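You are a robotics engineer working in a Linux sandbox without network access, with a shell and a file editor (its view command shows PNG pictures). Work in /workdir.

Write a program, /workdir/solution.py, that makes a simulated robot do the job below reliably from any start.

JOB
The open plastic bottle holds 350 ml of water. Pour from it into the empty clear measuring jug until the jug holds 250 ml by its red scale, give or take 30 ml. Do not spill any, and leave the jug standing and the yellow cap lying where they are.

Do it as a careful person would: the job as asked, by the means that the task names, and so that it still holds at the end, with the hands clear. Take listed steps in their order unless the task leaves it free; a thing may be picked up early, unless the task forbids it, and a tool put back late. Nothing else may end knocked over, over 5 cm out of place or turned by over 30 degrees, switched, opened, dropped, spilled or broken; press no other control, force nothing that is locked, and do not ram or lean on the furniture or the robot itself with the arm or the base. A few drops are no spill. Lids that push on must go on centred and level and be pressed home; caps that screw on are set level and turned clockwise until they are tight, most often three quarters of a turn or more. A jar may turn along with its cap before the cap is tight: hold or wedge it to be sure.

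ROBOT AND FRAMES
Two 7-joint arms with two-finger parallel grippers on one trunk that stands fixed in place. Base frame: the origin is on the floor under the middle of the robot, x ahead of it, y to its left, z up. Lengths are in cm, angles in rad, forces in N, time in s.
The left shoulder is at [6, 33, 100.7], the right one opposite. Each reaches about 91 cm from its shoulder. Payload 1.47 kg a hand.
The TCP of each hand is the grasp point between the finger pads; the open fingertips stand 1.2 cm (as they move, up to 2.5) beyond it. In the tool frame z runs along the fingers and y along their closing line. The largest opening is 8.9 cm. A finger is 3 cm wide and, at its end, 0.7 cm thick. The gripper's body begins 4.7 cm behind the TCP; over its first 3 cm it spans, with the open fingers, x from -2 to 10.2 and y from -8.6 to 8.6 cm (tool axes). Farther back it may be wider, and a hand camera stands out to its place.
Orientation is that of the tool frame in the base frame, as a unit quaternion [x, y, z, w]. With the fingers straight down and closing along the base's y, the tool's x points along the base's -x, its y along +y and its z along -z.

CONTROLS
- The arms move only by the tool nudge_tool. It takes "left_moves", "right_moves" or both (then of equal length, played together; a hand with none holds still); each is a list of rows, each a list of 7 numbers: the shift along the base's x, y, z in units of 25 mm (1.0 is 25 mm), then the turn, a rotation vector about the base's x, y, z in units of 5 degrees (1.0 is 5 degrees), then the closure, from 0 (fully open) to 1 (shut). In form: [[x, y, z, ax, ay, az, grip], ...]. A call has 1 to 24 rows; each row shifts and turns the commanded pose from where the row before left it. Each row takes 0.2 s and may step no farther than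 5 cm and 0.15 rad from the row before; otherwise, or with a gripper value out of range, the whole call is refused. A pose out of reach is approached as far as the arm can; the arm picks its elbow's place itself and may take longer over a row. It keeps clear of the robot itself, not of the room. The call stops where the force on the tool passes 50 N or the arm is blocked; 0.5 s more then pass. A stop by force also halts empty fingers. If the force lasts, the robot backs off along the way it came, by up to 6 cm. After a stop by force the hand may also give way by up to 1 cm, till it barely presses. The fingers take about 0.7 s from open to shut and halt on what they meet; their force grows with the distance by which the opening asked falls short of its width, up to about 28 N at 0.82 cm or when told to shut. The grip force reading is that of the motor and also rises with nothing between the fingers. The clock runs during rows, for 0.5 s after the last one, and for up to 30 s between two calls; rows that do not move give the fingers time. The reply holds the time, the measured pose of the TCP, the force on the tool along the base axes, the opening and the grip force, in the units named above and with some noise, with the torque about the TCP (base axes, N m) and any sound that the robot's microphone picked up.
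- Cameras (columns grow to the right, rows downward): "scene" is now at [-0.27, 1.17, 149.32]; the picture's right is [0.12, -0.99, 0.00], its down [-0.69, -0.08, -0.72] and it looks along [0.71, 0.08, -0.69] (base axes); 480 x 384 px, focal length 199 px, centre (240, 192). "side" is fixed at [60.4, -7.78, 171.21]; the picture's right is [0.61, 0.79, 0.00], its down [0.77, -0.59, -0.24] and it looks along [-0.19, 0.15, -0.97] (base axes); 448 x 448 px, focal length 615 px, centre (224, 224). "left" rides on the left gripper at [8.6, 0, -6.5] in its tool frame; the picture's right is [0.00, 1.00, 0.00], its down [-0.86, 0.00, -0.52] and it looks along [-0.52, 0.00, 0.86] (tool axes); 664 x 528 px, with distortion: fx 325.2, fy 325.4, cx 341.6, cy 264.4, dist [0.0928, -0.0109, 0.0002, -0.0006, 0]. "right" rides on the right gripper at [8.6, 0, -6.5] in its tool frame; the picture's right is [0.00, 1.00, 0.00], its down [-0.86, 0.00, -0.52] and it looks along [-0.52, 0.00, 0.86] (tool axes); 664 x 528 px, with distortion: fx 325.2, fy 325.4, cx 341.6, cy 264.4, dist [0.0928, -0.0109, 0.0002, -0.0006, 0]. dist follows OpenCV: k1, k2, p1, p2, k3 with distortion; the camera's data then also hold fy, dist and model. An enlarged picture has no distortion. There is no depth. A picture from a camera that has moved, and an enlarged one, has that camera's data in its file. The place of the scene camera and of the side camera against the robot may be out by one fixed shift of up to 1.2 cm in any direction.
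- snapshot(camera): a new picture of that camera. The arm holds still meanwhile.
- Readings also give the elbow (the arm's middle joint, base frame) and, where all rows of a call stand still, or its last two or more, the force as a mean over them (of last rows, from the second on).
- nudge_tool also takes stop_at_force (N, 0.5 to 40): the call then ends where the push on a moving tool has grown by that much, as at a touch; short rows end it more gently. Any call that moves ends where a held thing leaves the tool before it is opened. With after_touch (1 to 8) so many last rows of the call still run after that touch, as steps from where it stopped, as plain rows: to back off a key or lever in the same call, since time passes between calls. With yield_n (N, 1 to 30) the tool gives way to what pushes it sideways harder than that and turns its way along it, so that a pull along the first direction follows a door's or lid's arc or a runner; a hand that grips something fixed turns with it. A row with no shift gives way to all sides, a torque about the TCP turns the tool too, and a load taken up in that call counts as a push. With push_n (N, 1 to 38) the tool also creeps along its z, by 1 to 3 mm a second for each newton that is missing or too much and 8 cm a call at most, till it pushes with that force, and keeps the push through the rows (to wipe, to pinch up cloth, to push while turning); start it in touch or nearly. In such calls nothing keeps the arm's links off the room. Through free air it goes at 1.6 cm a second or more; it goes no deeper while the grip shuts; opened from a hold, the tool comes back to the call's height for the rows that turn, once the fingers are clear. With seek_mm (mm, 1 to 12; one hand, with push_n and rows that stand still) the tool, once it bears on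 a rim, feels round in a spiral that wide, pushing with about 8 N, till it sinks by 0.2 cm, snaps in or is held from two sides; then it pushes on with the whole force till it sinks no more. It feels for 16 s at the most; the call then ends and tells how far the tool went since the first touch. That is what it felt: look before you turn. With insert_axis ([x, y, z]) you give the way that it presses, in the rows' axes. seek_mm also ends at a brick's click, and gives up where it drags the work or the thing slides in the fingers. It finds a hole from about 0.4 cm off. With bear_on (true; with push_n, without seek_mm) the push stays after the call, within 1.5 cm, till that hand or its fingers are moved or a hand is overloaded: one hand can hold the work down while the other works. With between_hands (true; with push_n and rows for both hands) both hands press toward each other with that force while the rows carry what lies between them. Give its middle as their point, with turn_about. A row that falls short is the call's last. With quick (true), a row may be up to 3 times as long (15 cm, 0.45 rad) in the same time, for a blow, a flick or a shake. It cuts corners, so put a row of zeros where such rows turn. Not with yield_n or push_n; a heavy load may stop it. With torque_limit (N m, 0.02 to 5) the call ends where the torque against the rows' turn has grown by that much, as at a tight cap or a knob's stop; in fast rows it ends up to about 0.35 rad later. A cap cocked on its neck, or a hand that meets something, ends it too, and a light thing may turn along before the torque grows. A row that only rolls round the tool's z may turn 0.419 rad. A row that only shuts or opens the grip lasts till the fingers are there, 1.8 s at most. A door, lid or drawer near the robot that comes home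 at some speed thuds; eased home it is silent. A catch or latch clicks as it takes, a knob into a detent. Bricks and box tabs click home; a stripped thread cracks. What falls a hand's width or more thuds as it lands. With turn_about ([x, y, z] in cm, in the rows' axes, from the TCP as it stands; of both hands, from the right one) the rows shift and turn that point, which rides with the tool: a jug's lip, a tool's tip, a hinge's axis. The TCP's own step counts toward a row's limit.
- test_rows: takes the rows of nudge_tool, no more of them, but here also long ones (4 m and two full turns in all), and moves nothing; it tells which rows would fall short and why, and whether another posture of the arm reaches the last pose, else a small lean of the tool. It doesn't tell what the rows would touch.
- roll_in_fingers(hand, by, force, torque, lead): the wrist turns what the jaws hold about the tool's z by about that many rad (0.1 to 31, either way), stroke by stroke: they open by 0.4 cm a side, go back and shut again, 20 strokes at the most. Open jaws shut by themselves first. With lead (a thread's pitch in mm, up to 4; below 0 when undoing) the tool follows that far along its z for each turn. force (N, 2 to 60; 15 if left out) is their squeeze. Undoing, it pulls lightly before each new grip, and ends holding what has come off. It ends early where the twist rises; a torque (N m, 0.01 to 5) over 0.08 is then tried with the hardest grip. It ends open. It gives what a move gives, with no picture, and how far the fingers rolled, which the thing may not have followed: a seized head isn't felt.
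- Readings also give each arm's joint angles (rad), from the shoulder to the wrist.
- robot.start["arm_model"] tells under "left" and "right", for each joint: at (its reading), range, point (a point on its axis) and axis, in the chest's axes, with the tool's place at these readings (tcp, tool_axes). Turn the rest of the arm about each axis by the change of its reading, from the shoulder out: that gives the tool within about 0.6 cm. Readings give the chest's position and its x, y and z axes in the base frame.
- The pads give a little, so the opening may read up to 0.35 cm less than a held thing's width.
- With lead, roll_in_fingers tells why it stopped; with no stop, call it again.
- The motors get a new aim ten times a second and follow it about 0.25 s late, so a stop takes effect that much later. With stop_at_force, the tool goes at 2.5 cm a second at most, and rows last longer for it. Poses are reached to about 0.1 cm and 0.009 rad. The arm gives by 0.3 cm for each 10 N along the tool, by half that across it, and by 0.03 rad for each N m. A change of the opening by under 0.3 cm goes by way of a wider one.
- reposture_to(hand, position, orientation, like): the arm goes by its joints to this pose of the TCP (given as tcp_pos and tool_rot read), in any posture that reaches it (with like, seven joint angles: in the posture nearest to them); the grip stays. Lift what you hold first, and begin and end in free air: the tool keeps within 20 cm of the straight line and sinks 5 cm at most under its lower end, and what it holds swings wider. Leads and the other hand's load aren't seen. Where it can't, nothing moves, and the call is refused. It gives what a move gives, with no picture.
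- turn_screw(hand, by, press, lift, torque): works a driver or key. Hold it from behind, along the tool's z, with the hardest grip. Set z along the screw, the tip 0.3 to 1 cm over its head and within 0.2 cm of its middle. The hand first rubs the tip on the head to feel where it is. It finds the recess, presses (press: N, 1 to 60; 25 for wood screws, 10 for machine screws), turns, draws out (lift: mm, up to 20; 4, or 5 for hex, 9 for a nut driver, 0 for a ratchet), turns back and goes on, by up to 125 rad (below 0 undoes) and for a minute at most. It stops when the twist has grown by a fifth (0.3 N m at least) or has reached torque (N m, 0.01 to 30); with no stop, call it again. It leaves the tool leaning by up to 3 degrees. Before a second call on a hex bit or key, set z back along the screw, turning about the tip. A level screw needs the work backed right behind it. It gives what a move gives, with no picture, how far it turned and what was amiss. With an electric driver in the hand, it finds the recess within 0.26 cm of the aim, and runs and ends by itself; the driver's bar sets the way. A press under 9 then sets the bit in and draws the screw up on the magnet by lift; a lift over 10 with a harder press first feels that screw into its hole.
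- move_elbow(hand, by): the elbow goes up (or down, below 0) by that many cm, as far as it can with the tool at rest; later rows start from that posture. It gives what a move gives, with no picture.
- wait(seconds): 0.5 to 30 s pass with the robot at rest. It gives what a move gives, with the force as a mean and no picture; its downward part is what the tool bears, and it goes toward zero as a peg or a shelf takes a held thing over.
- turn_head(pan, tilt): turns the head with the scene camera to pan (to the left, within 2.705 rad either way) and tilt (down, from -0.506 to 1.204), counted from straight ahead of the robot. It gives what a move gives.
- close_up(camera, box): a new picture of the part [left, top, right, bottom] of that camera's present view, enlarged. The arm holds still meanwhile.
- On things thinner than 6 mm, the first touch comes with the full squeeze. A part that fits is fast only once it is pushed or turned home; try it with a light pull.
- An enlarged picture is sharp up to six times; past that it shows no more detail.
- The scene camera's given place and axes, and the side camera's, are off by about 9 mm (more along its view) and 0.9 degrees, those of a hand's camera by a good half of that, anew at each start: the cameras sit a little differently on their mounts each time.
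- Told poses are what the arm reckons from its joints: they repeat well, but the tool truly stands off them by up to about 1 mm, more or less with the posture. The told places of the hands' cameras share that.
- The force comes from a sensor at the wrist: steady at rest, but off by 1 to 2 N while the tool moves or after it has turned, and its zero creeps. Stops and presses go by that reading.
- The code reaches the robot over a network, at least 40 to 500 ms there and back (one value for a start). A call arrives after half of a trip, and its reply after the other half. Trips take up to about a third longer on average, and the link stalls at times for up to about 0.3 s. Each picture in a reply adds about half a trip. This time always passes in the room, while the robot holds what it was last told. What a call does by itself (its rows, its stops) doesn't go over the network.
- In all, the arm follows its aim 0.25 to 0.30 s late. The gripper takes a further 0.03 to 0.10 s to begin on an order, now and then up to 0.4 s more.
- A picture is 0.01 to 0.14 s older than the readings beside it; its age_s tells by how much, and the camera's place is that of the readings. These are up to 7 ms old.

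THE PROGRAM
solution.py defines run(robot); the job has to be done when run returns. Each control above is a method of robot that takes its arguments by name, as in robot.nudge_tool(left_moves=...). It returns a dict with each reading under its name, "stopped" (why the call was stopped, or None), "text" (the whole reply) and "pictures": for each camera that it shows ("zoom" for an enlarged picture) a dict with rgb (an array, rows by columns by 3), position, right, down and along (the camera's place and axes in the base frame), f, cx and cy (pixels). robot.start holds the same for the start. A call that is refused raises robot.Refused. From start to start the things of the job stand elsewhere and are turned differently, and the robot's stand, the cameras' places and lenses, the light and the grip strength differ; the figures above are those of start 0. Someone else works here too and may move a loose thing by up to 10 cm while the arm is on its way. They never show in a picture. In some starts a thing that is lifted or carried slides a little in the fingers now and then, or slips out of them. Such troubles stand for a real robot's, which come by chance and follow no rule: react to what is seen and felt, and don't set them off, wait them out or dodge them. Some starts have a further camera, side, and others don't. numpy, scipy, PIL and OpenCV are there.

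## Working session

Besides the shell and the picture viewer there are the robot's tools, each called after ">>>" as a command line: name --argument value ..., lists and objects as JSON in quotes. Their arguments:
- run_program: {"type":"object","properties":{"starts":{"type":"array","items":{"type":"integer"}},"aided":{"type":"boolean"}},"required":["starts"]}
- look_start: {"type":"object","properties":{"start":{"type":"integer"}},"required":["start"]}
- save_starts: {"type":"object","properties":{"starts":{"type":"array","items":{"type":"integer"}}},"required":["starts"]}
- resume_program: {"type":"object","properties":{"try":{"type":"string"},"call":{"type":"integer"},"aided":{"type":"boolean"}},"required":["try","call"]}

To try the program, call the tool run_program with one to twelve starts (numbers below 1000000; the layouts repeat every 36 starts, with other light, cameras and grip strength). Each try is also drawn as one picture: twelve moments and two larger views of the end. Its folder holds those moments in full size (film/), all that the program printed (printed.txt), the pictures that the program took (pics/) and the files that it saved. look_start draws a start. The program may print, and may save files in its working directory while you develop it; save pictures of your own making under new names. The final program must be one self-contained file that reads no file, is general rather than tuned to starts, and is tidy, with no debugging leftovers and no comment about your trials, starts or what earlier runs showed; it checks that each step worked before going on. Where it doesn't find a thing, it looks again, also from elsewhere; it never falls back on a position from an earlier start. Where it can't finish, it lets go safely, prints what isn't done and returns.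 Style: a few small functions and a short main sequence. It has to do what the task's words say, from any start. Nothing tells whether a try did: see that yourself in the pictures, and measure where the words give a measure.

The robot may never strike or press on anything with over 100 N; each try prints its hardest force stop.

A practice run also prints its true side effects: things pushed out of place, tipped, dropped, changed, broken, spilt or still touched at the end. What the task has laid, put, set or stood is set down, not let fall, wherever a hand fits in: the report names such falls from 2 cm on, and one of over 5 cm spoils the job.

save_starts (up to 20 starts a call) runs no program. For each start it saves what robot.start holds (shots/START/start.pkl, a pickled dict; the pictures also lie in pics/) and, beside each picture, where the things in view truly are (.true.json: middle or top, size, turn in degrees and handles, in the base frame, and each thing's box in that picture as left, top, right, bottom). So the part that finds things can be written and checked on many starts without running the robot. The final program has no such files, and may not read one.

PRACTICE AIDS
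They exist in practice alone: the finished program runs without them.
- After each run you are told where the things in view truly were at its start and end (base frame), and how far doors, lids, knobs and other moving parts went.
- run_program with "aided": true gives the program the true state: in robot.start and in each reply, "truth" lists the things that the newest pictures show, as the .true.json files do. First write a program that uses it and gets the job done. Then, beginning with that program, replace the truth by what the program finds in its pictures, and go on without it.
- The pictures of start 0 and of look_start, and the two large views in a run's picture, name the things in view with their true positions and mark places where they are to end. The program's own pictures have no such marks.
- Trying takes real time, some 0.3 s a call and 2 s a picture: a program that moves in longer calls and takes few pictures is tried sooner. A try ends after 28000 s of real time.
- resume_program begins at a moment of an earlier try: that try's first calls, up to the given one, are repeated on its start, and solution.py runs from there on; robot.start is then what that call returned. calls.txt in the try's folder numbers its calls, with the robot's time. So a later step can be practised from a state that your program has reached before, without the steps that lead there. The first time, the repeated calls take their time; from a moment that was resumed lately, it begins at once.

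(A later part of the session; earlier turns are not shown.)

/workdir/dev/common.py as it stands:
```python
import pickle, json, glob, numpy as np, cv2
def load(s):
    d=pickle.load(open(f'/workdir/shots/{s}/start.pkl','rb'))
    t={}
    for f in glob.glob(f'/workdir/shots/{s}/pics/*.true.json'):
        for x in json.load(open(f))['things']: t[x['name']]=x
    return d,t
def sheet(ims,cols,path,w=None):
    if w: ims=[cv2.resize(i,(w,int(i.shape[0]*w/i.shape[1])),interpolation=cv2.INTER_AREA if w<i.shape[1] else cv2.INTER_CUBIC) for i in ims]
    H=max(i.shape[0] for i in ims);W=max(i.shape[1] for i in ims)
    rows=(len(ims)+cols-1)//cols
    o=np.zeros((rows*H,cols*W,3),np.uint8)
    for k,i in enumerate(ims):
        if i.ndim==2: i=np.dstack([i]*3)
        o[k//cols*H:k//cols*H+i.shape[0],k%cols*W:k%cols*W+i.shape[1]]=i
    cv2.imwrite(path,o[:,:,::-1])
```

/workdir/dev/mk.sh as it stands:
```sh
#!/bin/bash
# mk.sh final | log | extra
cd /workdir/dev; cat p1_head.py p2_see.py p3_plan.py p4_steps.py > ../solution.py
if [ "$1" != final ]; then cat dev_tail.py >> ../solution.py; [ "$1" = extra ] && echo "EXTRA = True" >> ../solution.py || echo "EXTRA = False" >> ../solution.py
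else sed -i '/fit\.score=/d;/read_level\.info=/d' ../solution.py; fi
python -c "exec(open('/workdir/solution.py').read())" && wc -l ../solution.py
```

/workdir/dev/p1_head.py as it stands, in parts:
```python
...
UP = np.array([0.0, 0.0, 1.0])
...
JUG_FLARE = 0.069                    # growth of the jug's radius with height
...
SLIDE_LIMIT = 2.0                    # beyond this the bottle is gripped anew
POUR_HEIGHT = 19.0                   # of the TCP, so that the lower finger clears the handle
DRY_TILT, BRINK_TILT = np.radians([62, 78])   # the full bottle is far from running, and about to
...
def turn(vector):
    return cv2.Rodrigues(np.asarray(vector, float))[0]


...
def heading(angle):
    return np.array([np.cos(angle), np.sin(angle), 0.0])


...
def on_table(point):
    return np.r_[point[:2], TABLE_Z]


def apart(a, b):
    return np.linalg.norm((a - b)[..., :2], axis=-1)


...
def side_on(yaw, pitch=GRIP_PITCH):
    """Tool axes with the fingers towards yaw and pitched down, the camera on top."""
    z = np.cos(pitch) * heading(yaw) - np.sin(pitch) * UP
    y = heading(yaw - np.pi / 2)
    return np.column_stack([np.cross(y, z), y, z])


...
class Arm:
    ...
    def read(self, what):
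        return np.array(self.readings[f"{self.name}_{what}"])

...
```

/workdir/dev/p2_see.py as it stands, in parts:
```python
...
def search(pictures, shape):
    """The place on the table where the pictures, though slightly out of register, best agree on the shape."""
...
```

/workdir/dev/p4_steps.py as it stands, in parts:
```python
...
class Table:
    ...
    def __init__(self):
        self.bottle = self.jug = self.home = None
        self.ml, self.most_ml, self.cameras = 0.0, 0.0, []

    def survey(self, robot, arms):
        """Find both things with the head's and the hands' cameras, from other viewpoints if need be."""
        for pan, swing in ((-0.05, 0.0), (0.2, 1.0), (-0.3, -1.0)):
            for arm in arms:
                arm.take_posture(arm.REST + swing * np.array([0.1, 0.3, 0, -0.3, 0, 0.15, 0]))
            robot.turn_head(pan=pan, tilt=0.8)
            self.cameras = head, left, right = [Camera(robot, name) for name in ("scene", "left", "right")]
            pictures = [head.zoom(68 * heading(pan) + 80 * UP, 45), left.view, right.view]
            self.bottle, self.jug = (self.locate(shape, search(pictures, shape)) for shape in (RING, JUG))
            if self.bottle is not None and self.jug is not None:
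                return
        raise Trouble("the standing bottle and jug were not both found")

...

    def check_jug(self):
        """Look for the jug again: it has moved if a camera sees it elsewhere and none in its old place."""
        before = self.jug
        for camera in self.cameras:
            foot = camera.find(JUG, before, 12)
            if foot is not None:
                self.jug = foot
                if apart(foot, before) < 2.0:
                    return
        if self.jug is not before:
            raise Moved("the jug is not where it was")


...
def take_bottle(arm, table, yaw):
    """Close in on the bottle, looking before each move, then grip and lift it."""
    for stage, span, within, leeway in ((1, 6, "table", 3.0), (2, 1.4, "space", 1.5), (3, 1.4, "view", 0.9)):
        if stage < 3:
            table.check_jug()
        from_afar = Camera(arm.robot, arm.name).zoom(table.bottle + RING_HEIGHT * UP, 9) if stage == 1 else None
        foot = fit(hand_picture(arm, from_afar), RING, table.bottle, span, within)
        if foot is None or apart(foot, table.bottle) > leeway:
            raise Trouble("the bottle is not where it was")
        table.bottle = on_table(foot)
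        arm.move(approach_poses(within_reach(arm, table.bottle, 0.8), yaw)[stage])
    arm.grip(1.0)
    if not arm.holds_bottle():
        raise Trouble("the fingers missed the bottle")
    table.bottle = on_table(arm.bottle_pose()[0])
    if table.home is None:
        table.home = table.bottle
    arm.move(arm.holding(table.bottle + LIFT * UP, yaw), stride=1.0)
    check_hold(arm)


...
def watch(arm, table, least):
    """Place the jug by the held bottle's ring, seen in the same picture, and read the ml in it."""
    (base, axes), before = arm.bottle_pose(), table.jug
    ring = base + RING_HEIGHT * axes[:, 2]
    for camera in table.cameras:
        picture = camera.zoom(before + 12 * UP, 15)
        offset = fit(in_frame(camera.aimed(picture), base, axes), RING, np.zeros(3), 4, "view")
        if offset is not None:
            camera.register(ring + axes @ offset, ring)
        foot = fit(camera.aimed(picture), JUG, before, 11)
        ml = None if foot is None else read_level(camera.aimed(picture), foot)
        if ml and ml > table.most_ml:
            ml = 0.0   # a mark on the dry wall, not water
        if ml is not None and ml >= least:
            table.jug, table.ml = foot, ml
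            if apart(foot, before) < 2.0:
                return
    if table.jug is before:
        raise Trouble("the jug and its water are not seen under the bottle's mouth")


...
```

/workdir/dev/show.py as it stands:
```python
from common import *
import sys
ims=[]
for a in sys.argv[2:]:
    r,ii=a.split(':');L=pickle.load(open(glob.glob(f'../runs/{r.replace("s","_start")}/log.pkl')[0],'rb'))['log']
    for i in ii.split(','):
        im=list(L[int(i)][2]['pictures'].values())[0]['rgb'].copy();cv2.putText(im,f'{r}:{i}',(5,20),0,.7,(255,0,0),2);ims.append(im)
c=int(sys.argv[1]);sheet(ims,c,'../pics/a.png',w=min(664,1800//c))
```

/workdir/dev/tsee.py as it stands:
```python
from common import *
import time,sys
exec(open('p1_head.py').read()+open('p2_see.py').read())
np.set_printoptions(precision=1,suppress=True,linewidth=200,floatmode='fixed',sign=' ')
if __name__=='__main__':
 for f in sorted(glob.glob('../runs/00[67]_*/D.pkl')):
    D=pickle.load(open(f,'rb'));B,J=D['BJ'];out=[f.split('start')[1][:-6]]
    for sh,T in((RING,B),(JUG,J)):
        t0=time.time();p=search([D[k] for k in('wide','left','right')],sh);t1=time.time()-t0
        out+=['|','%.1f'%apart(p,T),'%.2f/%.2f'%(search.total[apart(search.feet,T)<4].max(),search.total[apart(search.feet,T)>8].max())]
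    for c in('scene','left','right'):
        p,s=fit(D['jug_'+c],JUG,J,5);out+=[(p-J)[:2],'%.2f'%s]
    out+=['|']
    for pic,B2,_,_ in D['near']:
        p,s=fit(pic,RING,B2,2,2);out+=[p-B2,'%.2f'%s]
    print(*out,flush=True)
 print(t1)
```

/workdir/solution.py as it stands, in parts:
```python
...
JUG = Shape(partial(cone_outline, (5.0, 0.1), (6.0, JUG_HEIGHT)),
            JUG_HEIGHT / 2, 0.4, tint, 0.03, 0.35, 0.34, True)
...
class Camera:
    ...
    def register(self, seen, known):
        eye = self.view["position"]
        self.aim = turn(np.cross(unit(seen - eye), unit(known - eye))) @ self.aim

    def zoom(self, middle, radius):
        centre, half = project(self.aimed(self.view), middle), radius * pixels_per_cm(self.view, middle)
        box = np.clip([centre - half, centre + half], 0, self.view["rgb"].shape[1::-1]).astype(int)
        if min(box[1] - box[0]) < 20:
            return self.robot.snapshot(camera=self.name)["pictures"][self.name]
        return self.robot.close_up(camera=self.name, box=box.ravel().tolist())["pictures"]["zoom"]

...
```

View /workdir/pics/a.png

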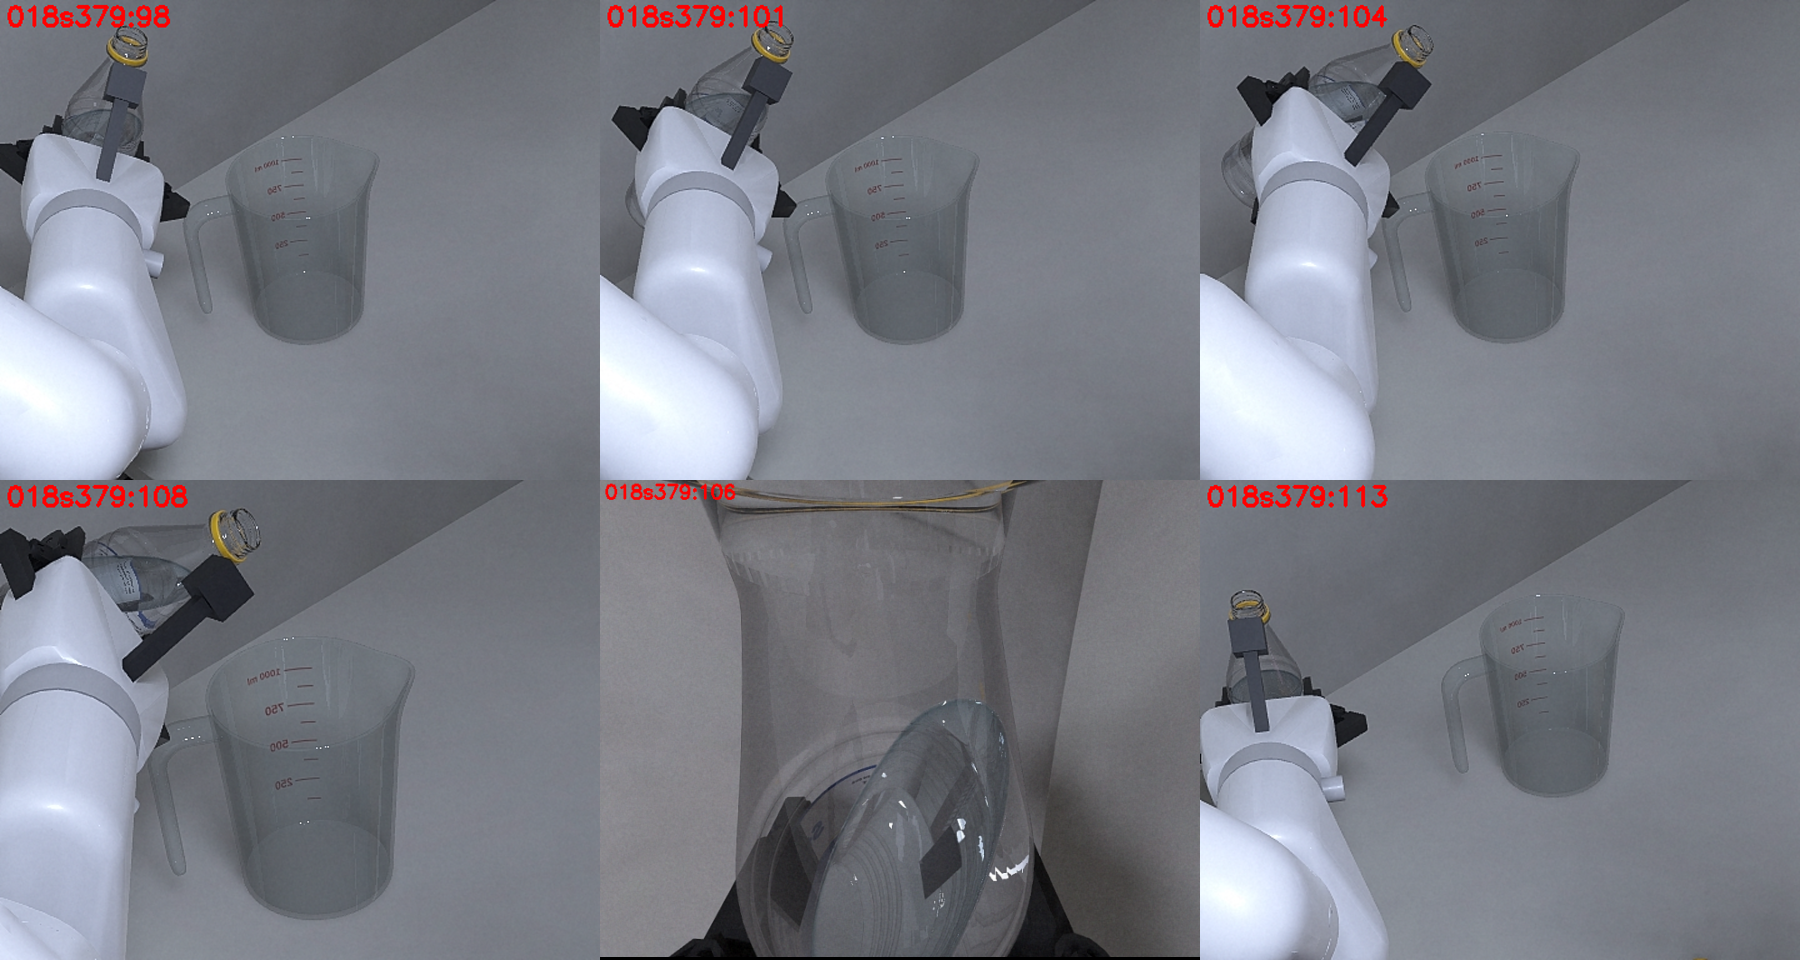

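```bash
cd /workdir/dev; cat > e1.py <<'E'
from tsee import *
import re
np.set_printoptions(precision=2)
vec=lambda s:np.array(s.split(),float)[:2]
o=[]
for f in sorted(glob.glob('../runs/01[3568]_*/log.txt')):
    s=int(f.split('start')[1][:-8]);T=load(s%36)[1];J=(np.array(T['measuring jug']['centre'])-1.45*heading(np.radians(T['measuring jug']['yaw'])))[:2]
    t=open(f).read();m=re.search(r'plan_job.*?\[(.*?)\] \[(.*?)\]',t);b,j=vec(m[1]),vec(m[2])
    n1=vec(re.search(r'RING table 6 \[(.*?)\]',t)[1]);n3=vec(re.search(r'RING view 1.4 \[(.*?)\]',t)[1])
    w=vec(re.search(r'watch.* J \[(.*?)\]',t)[1]);w=w-J if w[0]>20 else w
    o.append([np.linalg.norm(x) for x in(j-J,j-J+n1-b,j-J+n3-b,w)]);print(f[8:-8],j-J,j-J+n1-b,j-J+n3-b,w)
o=np.array(o);print(np.sqrt((o**2).mean(0)),o.max(0))
E
python e1.py
python - <<'E'
from common import *
# any other unexplained vertical forces while the bottle is held high
for f in sorted(glob.glob('../runs/01[0-8]_*/log.txt')):
    for l in open(f):
        if 'see_hold' in l:
            p=[np.array(x.split(']')[0].split(),float) for x in l.split('[')[1:]]
            if len(p)>2 and p[2][2]>90.5 and p[1][2]>2.5: print(f[8:-8],l[:110].strip());break
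E
```

```text
013_start29 [ 0.47  0.38] [ 0.01  0.18] [ 0.14  0.10] [ 0.10  0.18]
013_start35 [-0.65  0.33] [-0.34  0.27] [-0.35  0.36] [-0.61 -0.20]
013_start65 [ 0.22  0.59] [ 0.02 -0.04] [ 0.07  0.02] [ 0.22 -0.11]
013_start72 [ 0.19  0.66] [ 0.39  0.03] [ 0.24  0.06] [ 0.12  0.24]
013_start73 [-0.21  0.12] [-0.15  0.69] [-0.17  0.52] [-0.18  0.20]
013_start74 [ 0.19  0.12] [-0.07 -0.08] [ 0.04 -0.12] [-0.12  0.18]
013_start75 [-0.32 -0.43] [-0.44  0.57] [-0.38  0.43] [-0.11  0.22]
013_start76 [ 0.98 -0.04] [ 0.15  0.25] [ 0.24  0.24] [ 0.09  0.28]
013_start77 [-0.07  0.46] [-0.67  0.15] [-0.74  0.47] [-0.40  0.12]
013_start79 [-0.42  0.29] [-0.31  0.09] [-0.37  0.07] [-0.09  0.63]
013_start80 [ 0.06 -0.23] [ 0.03  0.43] [-0.04  0.55] [-0.14  0.41]
013_start81 [-0.61 -0.01] [ 0.13 -0.41] [-0.13 -0.44] [-0.50 -0.50]
015_start145 [-0.15 -0.09] [ 0.14  0.40] [ 0.18  0.43] [-0.17 -0.10]
015_start147 [-0.12  0.66] [-0.01  0.17] [ 0.44  0.45] [ 0.04  0.20]
015_start153 [ 0.05 -0.48] [ 0.05 -0.22] [ 0.11 -0.28] [ 0.05 -0.17]
015_start154 [-0.54  0.06] [ 0.29  0.32] [ 0.11  0.40] [ 0.44  0.15]
015_start155 [-0.28  0.37] [ 0.24  0.00] [ 0.04  0.25] [ 0.09  0.34]
015_start157 [ 0.68  0.58] [ 0.20  0.24] [ 0.21  0.13] [ 0.15  0.63]
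015_start160 [ 0.59 -0.02] [ 0.45  0.15] [ 0.44  0.25] [-0.44  0.07]
015_start166 [-0.67  0.86] [ 0.02 -0.17] [ 0.07 -0.18] [-0.05 -0.19]
015_start173 [ 0.22 -0.35] [ 0.08  0.31] [ 0.22  0.13] [ 0.84  0.48]
015_start175 [-0.18 -0.04] [ 0.11  0.33] [ 0.15  0.26] [-0.30 -0.06]
015_start178 [-0.26 -0.31] [-0.23  0.15] [-0.10  0.12] [-0.40 -0.00]
015_start179 [ 0.61  0.25] [ 0.18  0.22] [ 0.30  0.15] [ 0.12  0.12]
016_start181 [-0.30  0.29] [ 0.10 -0.05] [ 0.34  0.07] [-0.24  0.29]
016_start182 [ 0.16 -0.01] [-0.50  0.71] [-0.36  0.87] [-0.23  0.02]
016_start188 [ 0.94  0.74] [ 0.37  0.51] [ 0.39  0.70] [ 1.18  0.80]
016_start190 [ 0.65 -0.34] [ 0.11 -0.28] [ 0.42 -0.18] [ 0.53  0.64]
016_start201 [-0.08  0.08] [ 0.75 -0.06] [ 0.76 -0.11] [-0.60  0.39]
016_start209 [-0.25  0.06] [ 0.01  0.12] [-0.06  0.15] [ 0.37 -0.16]
016_start211 [ 0.60 -0.85] [-0.17 -0.19] [-0.18 -0.27] [-0.22  0.14]
016_start245 [ 1.42 -0.40] [ 0.59  0.14] [ 0.70  0.20] [ 0.11  0.19]
018_start363 [ 0.44  0.48] [-0.70  0.22] [-0.43  0.35] [-0.29 -0.19]
018_start375 [ 1.13  0.16] [ 0.25  0.19] [ 0.36  0.09] [ 0.07  0.93]
018_start376 [-0.14  0.06] [ 0.23 -0.11] [ 0.33  0.11] [ 0.37 -0.25]
018_start377 [ 1.04  0.22] [ 0.15 -0.32] [ 0.30 -0.22] [-0.30 -0.15]
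018_start378 [-0.20 -0.11] [ 0.48  0.32] [ 0.51 -0.05] [ 0.50  0.11]
018_start379 [ 1.85 -1.25] [ 0.59  0.35] [ 0.81  0.14] [ 0.96 -0.81]
018_start380 [-0.36  0.08] [-0.33  0.28] [-0.50  0.22] [-0.67 -0.41]
018_start381 [ 0.76 -1.05] [ 0.67 -0.48] [ 0.87 -0.59] [-0.05  0.18]
018_start399 [-0.62  0.04] [-0.31 -0.42] [-0.19 -0.22] [-0.60 -0.05]
018_start407 [-0.17  0.10] [ 1.06 -0.21] [ 1.04 -0.04] [-0.14  0.07]
018_start435 [ 0.01 -0.86] [-0.36  0.14] [-0.20  0.21] [-0.14  0.37]
018_start443 [ 0.33  0.98] [ 0.16  0.12] [ 0.16  0.05] [-0.23  0.39]
[ 0.77  0.48  0.51  0.54] [ 2.23  1.08  1.05  1.42]
018_start379 106 113.8 see_hold [ 0.4  0.  10.4] 5.88 [-1.7  2.5  4.9] [88.52 15.78 94.6 ] [ 0.69  1.32 -0.82  1.19  0.5  -
```

```bash
cd /workdir/dev; mkdir -p bak4; cp p?_*.py bak4/; python - <<'E'
p='p1_head.py';s=open(p).read()
s=s.replace("POUR_HEIGHT = 19.0                   # of the TCP, so that the lower finger clears the handle","POUR_HEIGHT = 22.0                   # of the TCP, so that the lower knuckle clears the jug's handle")
open(p,'w').write(s)
p='p4_steps.py';s=open(p).read()
s=s.replace("self.ml, self.most_ml, self.cameras = 0.0, 0.0, []","self.ml, self.most_ml, self.cameras, self.rough = 0.0, 0.0, [], True")
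s=s.replace('''if need be."""
''','''if need be."""
        self.rough = True
''',1)
s=s.replace('''    def check_jug(self):''','''    def refine(self, bottle):
        """Take over a near look at the bottle; the first one also tells how far the survey is out for the jug."""
        if self.rough:
            middle, error = self.jug + JUG.height * UP, bottle - self.bottle
            for camera in self.cameras:
                camera.register(middle, middle + error)
            self.jug = self.jug + error
        self.bottle, self.rough = bottle, False

    def check_jug(self):''',1)
s=s.replace("        table.bottle = on_table(foot)\n","        table.refine(on_table(foot))\n",1)
s=s.replace("camera.zoom(before + 12 * UP, 15)","camera.zoom(before + (POUR_HEIGHT / 2 + 3) * UP, POUR_HEIGHT / 2 + 5.5)")
open(p,'w').write(s)
E
diff bak4/p4_steps.py p4_steps.py; ./mk.sh log; echo "POUR_HEIGHT = 28.0" >> ../solution.py
```

```text
10c10
<         self.ml, self.most_ml, self.cameras = 0.0, 0.0, []
---
>         self.ml, self.most_ml, self.cameras, self.rough = 0.0, 0.0, [], True
13a14
>         self.rough = True
36a38,46
>     def refine(self, bottle):
>         """Take over a near look at the bottle; the first one also tells how far the survey is out for the jug."""
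>         if self.rough:
>             middle, error = self.jug + JUG.height * UP, bottle - self.bottle
>             for camera in self.cameras:
>                 camera.register(middle, middle + error)
>             self.jug = self.jug + error
>         self.bottle, self.rough = bottle, False
> 
75c85
<         table.bottle = on_table(foot)
---
>         table.refine(on_table(foot))
120c130
<         picture = camera.zoom(before + 12 * UP, 15)
---
>         picture = camera.zoom(before + (POUR_HEIGHT / 2 + 3) * UP, POUR_HEIGHT / 2 + 5.5)
907 ../solution.py
```

>>> run_program --starts '[364,372]' --aided true

```text
start 364: the program ran to its end; ended at 193 s after 171 calls; force stops 0; side effects: none; picture: runs/019_start364/film.png
truly, at the start (base frame, cm): water bottle middle [54.6, -6.4, 85.6], turned 68.0 degrees; measuring jug middle [72.9, 9.8, 82.2], turned -18.0 degrees
truly, at the end (base frame, cm): water bottle middle [54.5, -6.4, 85.6], turned 59.0 degrees; measuring jug middle [72.9, 9.8, 82.2], turned -18.0 degrees
 15   8.1 plan_job right cost 0.21 yaw 0.25 [54.06 -6.87] [70.97  9.5 ]
   INHAND 26 [ 0.3 -0.   0. ] 0
   INHAND 27 [ 0.2  0.  -4.6] 0
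Trouble: the bottle has slid 4.8 cm in the fingers.
   INHAND 43 [ 0.3 -0.  -0.1] 0
   INHAND 95 [-0.3 -0.  -1. ] 86
Done: the jug was last seen to hold 248 ml of the 250 ml asked for.
levels 210 210 227 236 241 243 248 q4 1.55 FINAL 245 255 248

start 372: the program ran to its end; ended at 144 s after 146 calls; force stops 0; side effects: none; picture: runs/019_start372/film.png
truly, at the start (base frame, cm): water bottle middle [63.2, -12.9, 85.6], turned 39.0 degrees; measuring jug middle [80.6, 7.9, 82.2], turned 142.0 degrees
truly, at the end (base frame, cm): water bottle middle [63.3, -12.8, 85.6], turned 39.0 degrees; measuring jug middle [80.6, 7.9, 82.2], turned 142.0 degrees
 15   8.0 plan_job right cost 0.00 yaw 0.33 [ 63.28 -13.64] [81.84  5.98]
   INHAND 26 [0.2 0.2 0. ] 0
Done: the jug was last seen to hold 250 ml of the 250 ml asked for.
levels 143 166 201 231 231 243 250 q4 1.08 FINAL 250 245 248
```

```bash
cd /workdir/dev; grep watch ../runs/019_start372/log.txt | cut -c1-140; for f in ../runs/01[689]_*/log.txt; do grep watch $f | tail -2 | head -1 | sed 's/ R \[.* ml / ml /' | cut -c1-50 | sed "s|^|$f |"; done; python show.py 3 019s372:$(grep watch ../runs/019_start372/log.txt | awk 'NR==1||NR==5||NR==7{printf "%s,",$1}' | sed 's/,$//')
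```

```text
 57  51.9 watch tilt 62.1 g 359 R [-0.24 -0.23 -0.39] 0.68 J [0.19 0.44 0.  ] 0.56 ml 0 [ 1.   -0.16  1.32  0.31  6.09]
 61  56.3 watch tilt 70.6 g 366 R [ 0.02 -0.02 -0.  ] 0.66 J [0.07 0.41 0.  ] 0.54 ml 0 [ 1.   -0.13  1.32  0.24  6.  ]
 65  60.9 watch tilt 77.8 g 344 R [-0.02  0.02  0.01] 0.63 J [0.07 0.41 0.  ] 0.52 ml 0 [ 1.   -0.01  1.33  0.22  3.93]
 69  64.9 watch tilt 80.3 g 336 R [ 0.02 -0.02 -0.01] 0.63 J [0.07 0.41 0.  ] 0.52 ml 0 [ 1.   -0.07  1.33  0.19  3.  ]
 73  68.9 watch tilt 81.8 g 358 R [ 0.02 -0.02 -0.01] 0.62 J [0.04 0.38 0.  ] 0.52 ml 0 [ 1.   -0.13  1.41  0.23  2.79]
 77  72.9 watch tilt 84.2 g 304 R [0.01 0.   0.03] 0.62 J [0.19 0.35 0.  ] 0.53 ml 93 [ 1.   -0.22  1.49  0.83  1.53]
 81  76.9 watch tilt 86.1 g 272 R [-0.01 -0.   -0.03] 0.63 J [0.19 0.44 0.  ] 0.53 ml 106 [ 1.   -0.25  1.47  1.37  1.71]
 85  80.8 watch tilt 87.8 g 231 R [ 0.02 -0.02 -0.01] 0.62 J [0.06 0.35 0.  ] 0.52 ml 143 [ 0.   -0.16  1.47  1.43  2.19]
 89  84.7 watch tilt 89.4 g 209 R [0. 0. 0.] 0.64 J [-0.06  0.41  0.  ] 0.55 ml 166 [ 1.   -0.04  1.46  1.62  2.49]
 93  88.3 watch tilt 90.5 g 152 R [0. 0. 0.] 0.63 J [-0.    0.38  0.  ] 0.52 ml 201 [ 1.   -0.07  1.48  1.54  2.94]
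 97  92.0 watch tilt 91.1 g 122 R [ 0.03 -0.02  0.01] 0.64 J [0.12 0.35 0.  ] 0.52 ml 231 [ 1.   -0.28  1.44  1.48  3.33]
101  95.7 watch tilt 91.2 g 120 R [-0.05  0.04 -0.  ] 0.64 J [-0.    0.41  0.  ] 0.53 ml 231 [ 1.   -0.01  1.48  1.54  3.33]
105  99.3 watch tilt 91.8 g 101 R [ 0.03 -0.02  0.01] 0.65 J [0.09 0.35 0.  ] 0.52 ml 243 [ 1.   -0.19  1.49  1.64  3.48]
108 104.2 watch tilt 62.0 g 67 R [-0.06  0.07  0.  ] 0.69 J [0.09 0.35 0.  ] 0.53 ml 250 [ 1.   -0.07  1.5   1.72  3.57]
../runs/016_start181/log.txt 151 147.9 watch tilt 92.4 g 225 ml 245 [ 1.   -0.1
../runs/016_start182/log.txt 141 195.5 watch tilt 92.0 g 158 ml 243 [3.   0.05 
../runs/016_start188/log.txt 138 179.7 watch tilt 92.7 g 124 ml 248 [ 2.   -0.1
../runs/016_start190/log.txt 131 121.4 watch tilt 91.9 g -76 ml 248 [ 3.   -0.4
../runs/016_start201/log.txt 106 108.0 watch tilt 92.1 g 343 ml 248 [ 2.   -0.4
../runs/016_start209/log.txt 118 121.7 watch tilt 92.6 g 305 ml 260 [ 2.   -0.0
../runs/016_start211/log.txt 132 178.8 watch tilt 92.0 g 158 ml 248 [3.   0.08 
../runs/016_start245/log.txt 123 141.5 watch tilt 92.5 g 316 ml 245 [ 1.   -0.1
../runs/018_start363/log.txt 106 118.1 watch tilt 92.0 g -13 ml 243 [2.   0.05 
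../runs/018_start375/log.txt 162 177.6 watch tilt 91.8 g 299 ml 250 [ 2.   -0.4
../runs/018_start376/log.txt 119 126.5 watch tilt 92.4 g 109 ml 248 [2.   0.14 
../runs/018_start377/log.txt 124 122.0 watch tilt 91.7 g -106 ml 243 [ 1.   -0.
../runs/018_start378/log.txt 145 142.9 watch tilt 92.6 g 84 ml 250 [ 2.   -0.16
../runs/018_start379/log.txt 256 277.5 watch tilt 92.5 g -144 ml 250 [1.   0.17
../runs/018_start380/log.txt 131 119.3 watch tilt 91.9 g 144 ml 245 [ 1.   -0.0
../runs/018_start381/log.txt 106 127.7 watch tilt 91.8 g 240 ml 248 [ 1.   -0.3
../runs/018_start399/log.txt 106  96.6 watch tilt 92.0 g 134 ml 252 [ 2.   -0.2
../runs/018_start407/log.txt  92  88.7 watch tilt 91.3 g 170 ml 243 [ 3.   -0.2
../runs/018_start435/log.txt 114 139.3 watch tilt 92.6 g 140 ml 245 [2.   0.08 
../runs/018_start443/log.txt 117 115.2 watch tilt 92.2 g 175 ml 245 [3.   0.02 
../runs/019_start364/log.txt 130 139.5 watch tilt 92.6 g 167 ml 243 [ 1.   -0.2
../runs/019_start372/log.txt 105  99.3 watch tilt 91.8 g 101 ml 243 [ 1.   -0.1
```

View /workdir/pics/a.png

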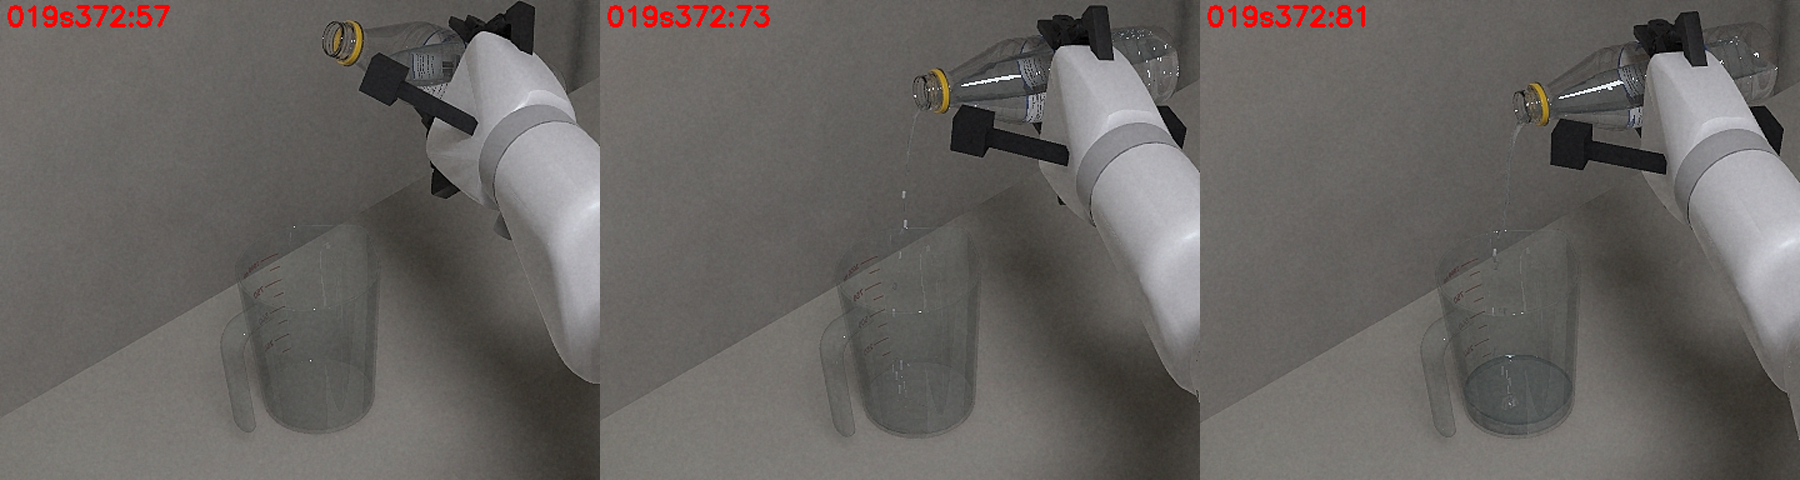

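```bash
cd /workdir/dev; sed -i 's|camera.zoom(before + (POUR_HEIGHT / 2 + 3) \* UP, POUR_HEIGHT / 2 + 5.5)|camera.zoom(before + 14 * UP, 16.5)|' p4_steps.py; ./mk.sh log; cat > gap.py <<'E'
from rp import *
def handpts(w):
    k=8.6 if w>8 else 7.6
    prof=np.vstack([np.linspace([w/2+.7,1.8],[w/2+1.4,-2],4),np.linspace([w/2+1.4,-2],[k,-5],5),np.linspace([k,-5],[k,-7],3),np.linspace([5.5,-7],[5,-30],12)])
    P=[[x,s*y,z] for y,z in prof for s in(1,-1) for x in(-1.5,1.5)]+[[r*np.cos(a),r*np.sin(a),z] for z in np.arange(-30,-6,2) for a in np.arange(12)*np.pi/6 for r in[4.5]]
    P+=[[x,y,z] for x in(7,10.2) for y in(-2,2) for z in(-5,-9)]
    return np.array(P)
bot=np.array([[.4+3.2*np.cos(a),3.2*np.sin(a),u] for u in np.arange(-10,6,1.5) for a in np.arange(16)*np.pi/8])@side_on(0.)
def dist(P,J,yaw):
    h=P[:,2]-75;r=apart(P,J);body=np.hypot(np.maximum(r-5.1-JUG_FLARE*np.minimum(h,14.5),0),np.maximum(h-14.5,0))
    H=np.array([J+a*heading(yaw)+b*UP for a,b in [*np.linspace([6,12.6],[9,12.5],5),*np.linspace([9.6,11.8],[9.3,3],10),(-6.7,14.2)]])
    d=np.linalg.norm(P[:,None]-H,axis=2).min(1)-.7
    return min(body.min(),d.min())
for f in sorted(sum([glob.glob(f'../runs/{r}_*/log.pkl') for r in sys.argv[1:]],[])):
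    s=int(f.split('start')[1][:-8]);T=load(s%36)[1]['measuring jug'];yaw=np.radians(T['yaw']);J=on_table(np.array(T['centre']))-1.45*heading(yaw)
    L=pickle.load(open(f,'rb'))['log'];now=dict(L[0][2]);best=[];lean=0;low=99
    pose=lambda o,h:(np.array(o[h+'_tcp_pos']),Rotation.from_quat(o[h+'_tool_rot']).as_matrix())
    for n,(name,k,o) in enumerate(L):
        lean+='leant' in o['text']
        for h in('left','right'):
            if h+'_moves' in k:
                p,R=pose(now,h);w=o[h+'_grip_width']
                for row in k[h+'_moves'][:1 if o['stopped'] else 99]:
                    p=p+2.5*np.array(row[:3]);R=turn(np.radians(5)*np.array(row[3:6]))@R
                    tilt=round(np.degrees(np.arccos(min(1,(R@side_on(0.).T)[2,2]))))
                    best.append((round(float(dist(p+handpts(w)@R.T,J,yaw)),1),n,h,'hand',w,tilt))
                    if w<8: best.append((round(float(dist(p+bot@R.T,J,yaw)),1),n,h,'bottle',w,tilt))
        now.update(o)
    print(f[8:-8],s%36,min(best),'LEANT'*(lean>0),flush=True)
E
python gap.py 013 015 016 018 | sort -k3.2,3g | head -20
```

```text
907 ../solution.py
013_start29 29 (0.6, 49, 'right', 'hand', 6.04, 63) 
013_start35 35 (2.2, 102, 'left', 'hand', 5.92, 92) 
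013_start65 29 (0.4, 124, 'right', 'hand', 5.95, 65) 
013_start72 0 (2.0, 84, 'right', 'hand', 5.92, 91) 
013_start73 1 (0.4, 132, 'left', 'hand', 5.88, 62) 
013_start74 2 (2.0, 116, 'left', 'hand', 6.05, 92) 
013_start75 3 (2.1, 115, 'right', 'hand', 5.96, 92) 
013_start76 4 (2.1, 92, 'right', 'hand', 6.04, 92) 
013_start77 5 (2.0, 120, 'left', 'hand', 5.95, 93) 
013_start79 7 (2.1, 121, 'right', 'hand', 6.01, 92) 
013_start80 8 (2.1, 96, 'right', 'hand', 5.88, 92) 
013_start81 9 (2.2, 107, 'right', 'hand', 6.12, 91) 
015_start145 1 (2.0, 124, 'left', 'hand', 5.89, 92) 
015_start147 3 (2.1, 77, 'right', 'bottle', 6.04, 88) 
015_start153 9 (2.1, 120, 'right', 'hand', 6.08, 91) 
015_start154 10 (2.1, 126, 'right', 'hand', 6.0, 92) 
015_start155 11 (1.9, 55, 'right', 'hand', 6.08, 79) 
015_start157 13 (1.9, 134, 'left', 'hand', 5.99, 92) 
015_start160 16 (2.1, 133, 'right', 'hand', 5.95, 92) 
015_start166 22 (2.1, 126, 'left', 'hand', 5.88, 92) 
```

>>> run_program --starts '[379,415,382,383,384,385,386,387,388,390,392,393]'

```text
start 379: the program ran to its end; ended at 215 s after 211 calls; force stops 0; side effects: none; picture: runs/020_start379/film.png
truly, at the start (base frame, cm): water bottle middle [71.3, -4.0, 85.6], turned 167.0 degrees; measuring jug middle [85.2, 5.1, 82.2], turned 110.0 degrees
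truly, at the end (base frame, cm): water bottle middle [71.1, -3.7, 85.6], turned 179.0 degrees; measuring jug middle [85.2, 5.1, 82.2], turned 110.0 degrees
 15   8.2 plan_job left cost 0.82 yaw -0.27 [72.77 -5.2 ] [87.64  2.6 ]
Trouble: the bottle has slid 4.5 cm in the fingers.
Done: the jug was last seen to hold 248 ml of the 250 ml asked for.
levels 206 224 229 234 238 243 248 q4 1.04 FINAL 252 260 196

start 415: the program ran to its end; ended at 271 s after 193 calls; force stops 0; side effects: none; picture: runs/020_start415/film.png
truly, at the start (base frame, cm): water bottle middle [71.3, -4.0, 85.6], turned 167.0 degrees; measuring jug middle [85.2, 5.1, 82.2], turned 109.0 degrees
truly, at the end (base frame, cm): water bottle middle [71.5, -4.0, 85.6], turned 168.0 degrees; measuring jug middle [85.2, 5.1, 82.2], turned 110.0 degrees
 15   9.5 plan_job left cost 0.45 yaw -0.27 [71.35 -4.4 ] [85.84  3.17]
Done: the jug was last seen to hold 245 ml of the 250 ml asked for.
levels 199 215 222 234 234 245 245 q4 1.09 FINAL 245 255 252

start 382: the program ran to its end; ended at 280 s after 215 calls; force stops 0; side effects: none; picture: runs/020_start382/film.png
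truly, at the start (base frame, cm): water bottle middle [50.3, -15.8, 85.6], turned -66.0 degrees; measuring jug middle [80.3, 2.7, 82.2], turned 51.0 degrees
truly, at the end (base frame, cm): water bottle middle [50.4, -15.7, 85.6], turned -63.0 degrees; measuring jug middle [80.3, 2.7, 82.2], turned 51.0 degrees
 15   8.5 plan_job left cost 0.30 yaw -0.83 [ 50.71 -15.97] [79.64  1.72]
Done: the jug was last seen to hold 245 ml of the 250 ml asked for.
levels 210 217 234 236 236 243 245 q4 1.34 FINAL 248 243 243

start 383: the program ran to its end; ended at 192 s after 198 calls; force stops 0; side effects: none; picture: runs/020_start383/film.png
truly, at the start (base frame, cm): water bottle middle [58.2, 10.5, 85.6], turned -125.0 degrees; measuring jug middle [87.2, -1.6, 82.2], turned 72.0 degrees
truly, at the end (base frame, cm): water bottle middle [58.3, 10.6, 85.6], turned -125.0 degrees; measuring jug middle [87.2, -1.6, 82.2], turned 72.0 degrees
 15   7.9 plan_job right cost 0.39 yaw 0.70 [57.98 10.89] [86.14 -2.64]
Done: the jug was last seen to hold 250 ml of the 250 ml asked for.
levels 229 227 238 236 231 245 250 q4 1.01 FINAL 252 248 255

start 384: the program ran to its end; ended at 227 s after 222 calls; force stops 0; side effects: none; picture: runs/020_start384/film.png
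truly, at the start (base frame, cm): water bottle middle [38.3, -4.9, 85.6], turned 90.0 degrees; measuring jug middle [84.0, 5.7, 82.2], turned -74.0 degrees; lid middle [48.6, -13.2, 75.6], turned -135.0 degrees
truly, at the end (base frame, cm): water bottle middle [38.5, -5.3, 85.6], turned 86.0 degrees; measuring jug middle [84.0, 5.7, 82.2], turned -74.0 degrees
 15   7.7 plan_job left cost 0.59 yaw -1.38 [37.04 -4.71] [81.7   6.97]
Trouble: the bottle is not where it was.
 37  35.6 plan_job left cost 0.59 yaw -1.38 [37.04 -4.74] [81.62  6.97]
Trouble: the bottle is not where it was.
 59  62.9 plan_job left cost 0.59 yaw -1.38 [37.04 -4.74] [81.74  6.95]
Done: the jug was last seen to hold 245 ml of the 250 ml asked for.
levels 86 145 180 201 227 248 245 q4 1.35 FINAL 243 236 236

start 385: the program ran to its end; ended at 194 s after 172 calls; force stops 0; side effects: none; picture: runs/020_start385/film.png
truly, at the start (base frame, cm): water bottle middle [54.9, -8.5, 85.6], turned -61.0 degrees; measuring jug middle [76.1, -4.7, 82.2], turned -104.0 degrees
truly, at the end (base frame, cm): water bottle middle [54.9, -8.6, 85.6], turned -55.0 degrees; measuring jug middle [76.1, -4.7, 82.2], turned -104.0 degrees
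 15   8.7 plan_job left cost 0.30 yaw -0.70 [55.84 -9.01] [77.63 -3.91]
Done: the jug was last seen to hold 245 ml of the 250 ml asked for.
levels 0 113 138 173 192 248 245 q4 1.49 FINAL 241 241 229

start 386: the program ran to its end; ended at 235 s after 190 calls; force stops 0; side effects: none; picture: runs/020_start386/film.png
truly, at the start (base frame, cm): water bottle middle [50.8, -10.0, 85.6], turned 24.0 degrees; measuring jug middle [91.9, 15.1, 82.2], turned 20.0 degrees
truly, at the end (base frame, cm): water bottle middle [50.9, -9.8, 85.6], turned 32.0 degrees; measuring jug middle [91.9, 15.1, 82.2], turned 20.0 degrees
 15   8.4 plan_job left cost 0.50 yaw -0.75 [51.7  -9.59] [91.64 15.36]
Done: the jug was last seen to hold 252 ml of the 250 ml asked for.
levels 208 213 220 227 238 245 252 q4 1.19 FINAL 255 250 260

start 387: the program ran to its end; ended at 251 s after 202 calls; force stops 0; side effects: none; picture: runs/020_start387/film.png
truly, at the start (base frame, cm): water bottle middle [55.2, -20.6, 85.6], turned 19.0 degrees; measuring jug middle [77.9, 3.1, 82.2], turned -144.0 degrees; lid middle [54.1, -30.7, 75.6], turned -135.0 degrees
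truly, at the end (base frame, cm): water bottle middle [55.3, -20.5, 85.6], turned 20.0 degrees; measuring jug middle [77.9, 3.1, 82.2], turned -144.0 degrees
 15   8.7 plan_job left cost 0.30 yaw -0.83 [ 54.58 -20.06] [78.35  3.82]
Done: the jug was last seen to hold 252 ml of the 250 ml asked for.
levels 215 227 238 236 236 243 252 q4 1.48 FINAL 255 260 257

start 388: the program ran to its end; ended at 193 s after 183 calls; force stops 0; side effects: none; picture: runs/020_start388/film.png
truly, at the start (base frame, cm): water bottle middle [64.4, -2.5, 85.6], turned 45.0 degrees; measuring jug middle [90.3, 12.9, 82.2], turned 49.0 degrees; lid middle [60.2, -17.8, 75.6], turned -135.0 degrees
truly, at the end (base frame, cm): water bottle middle [64.5, -2.6, 85.6], turned 45.0 degrees; measuring jug middle [90.3, 12.9, 82.2], turned 49.0 degrees
 15   7.9 plan_job left cost 0.70 yaw -0.53 [65.62 -1.84] [91.18 12.82]
Done: the jug was last seen to hold 248 ml of the 250 ml asked for.
levels 145 187 194 215 231 243 248 q4 0.97 FINAL 252 250 260

start 390: the program ran to its end; ended at 197 s after 191 calls; force stops 0; side effects: none; picture: runs/020_start390/film.png
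truly, at the start (base frame, cm): water bottle middle [35.5, -14.8, 85.6], turned -143.0 degrees; measuring jug middle [88.6, 3.1, 82.2], turned -85.0 degrees
truly, at the end (base frame, cm): water bottle middle [35.9, -14.9, 85.6], turned -145.0 degrees; measuring jug middle [88.6, 3.1, 82.2], turned -85.0 degrees
 15   8.1 plan_job left cost 0.54 yaw -1.26 [ 36.21 -14.69] [89.79  5.41]
Done: the jug was last seen to hold 250 ml of the 250 ml asked for.
levels 134 175 194 234 238 243 250 q4 1.15 FINAL 248 245 248

start 392: the program ran to its end; ended at 277 s after 213 calls; force stops 0; side effects: none; picture: runs/020_start392/film.png
truly, at the start (base frame, cm): water bottle middle [63.6, -22.1, 85.6], turned 138.0 degrees; measuring jug middle [81.9, 15.4, 82.2], turned -52.0 degrees
truly, at the end (base frame, cm): water bottle middle [63.8, -22.4, 85.6], turned 151.0 degrees; measuring jug middle [81.9, 15.4, 82.2], turned -52.0 degrees
 15   9.0 plan_job left cost 0.30 yaw -0.76 [ 63.64 -21.8 ] [80.33 17.07]
Trouble: the bottle has slid 3.7 cm in the fingers.
Done: the jug was last seen to hold 245 ml of the 250 ml asked for.
levels 141 173 201 234 236 248 245 q4 1.68 FINAL 245 238 243

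start 393: the program ran to its end; ended at 181 s after 148 calls; force stops 0; side effects: none; picture: runs/020_start393/film.png
truly, at the start (base frame, cm): water bottle middle [71.5, -27.5, 85.6], turned -59.0 degrees; measuring jug middle [86.0, -3.9, 82.2], turned -133.0 degrees
truly, at the end (base frame, cm): water bottle middle [71.2, -27.4, 85.6], turned -70.0 degrees; measuring jug middle [86.0, -3.9, 82.2], turned -133.0 degrees
 15   8.7 plan_job right cost 0.46 yaw 0.08 [ 72.15 -27.76] [88.06 -3.07]
Done: the jug was last seen to hold 257 ml of the 250 ml asked for.
levels 206 227 234 238 241 245 257 q4 1.04 FINAL 257 260 255
```

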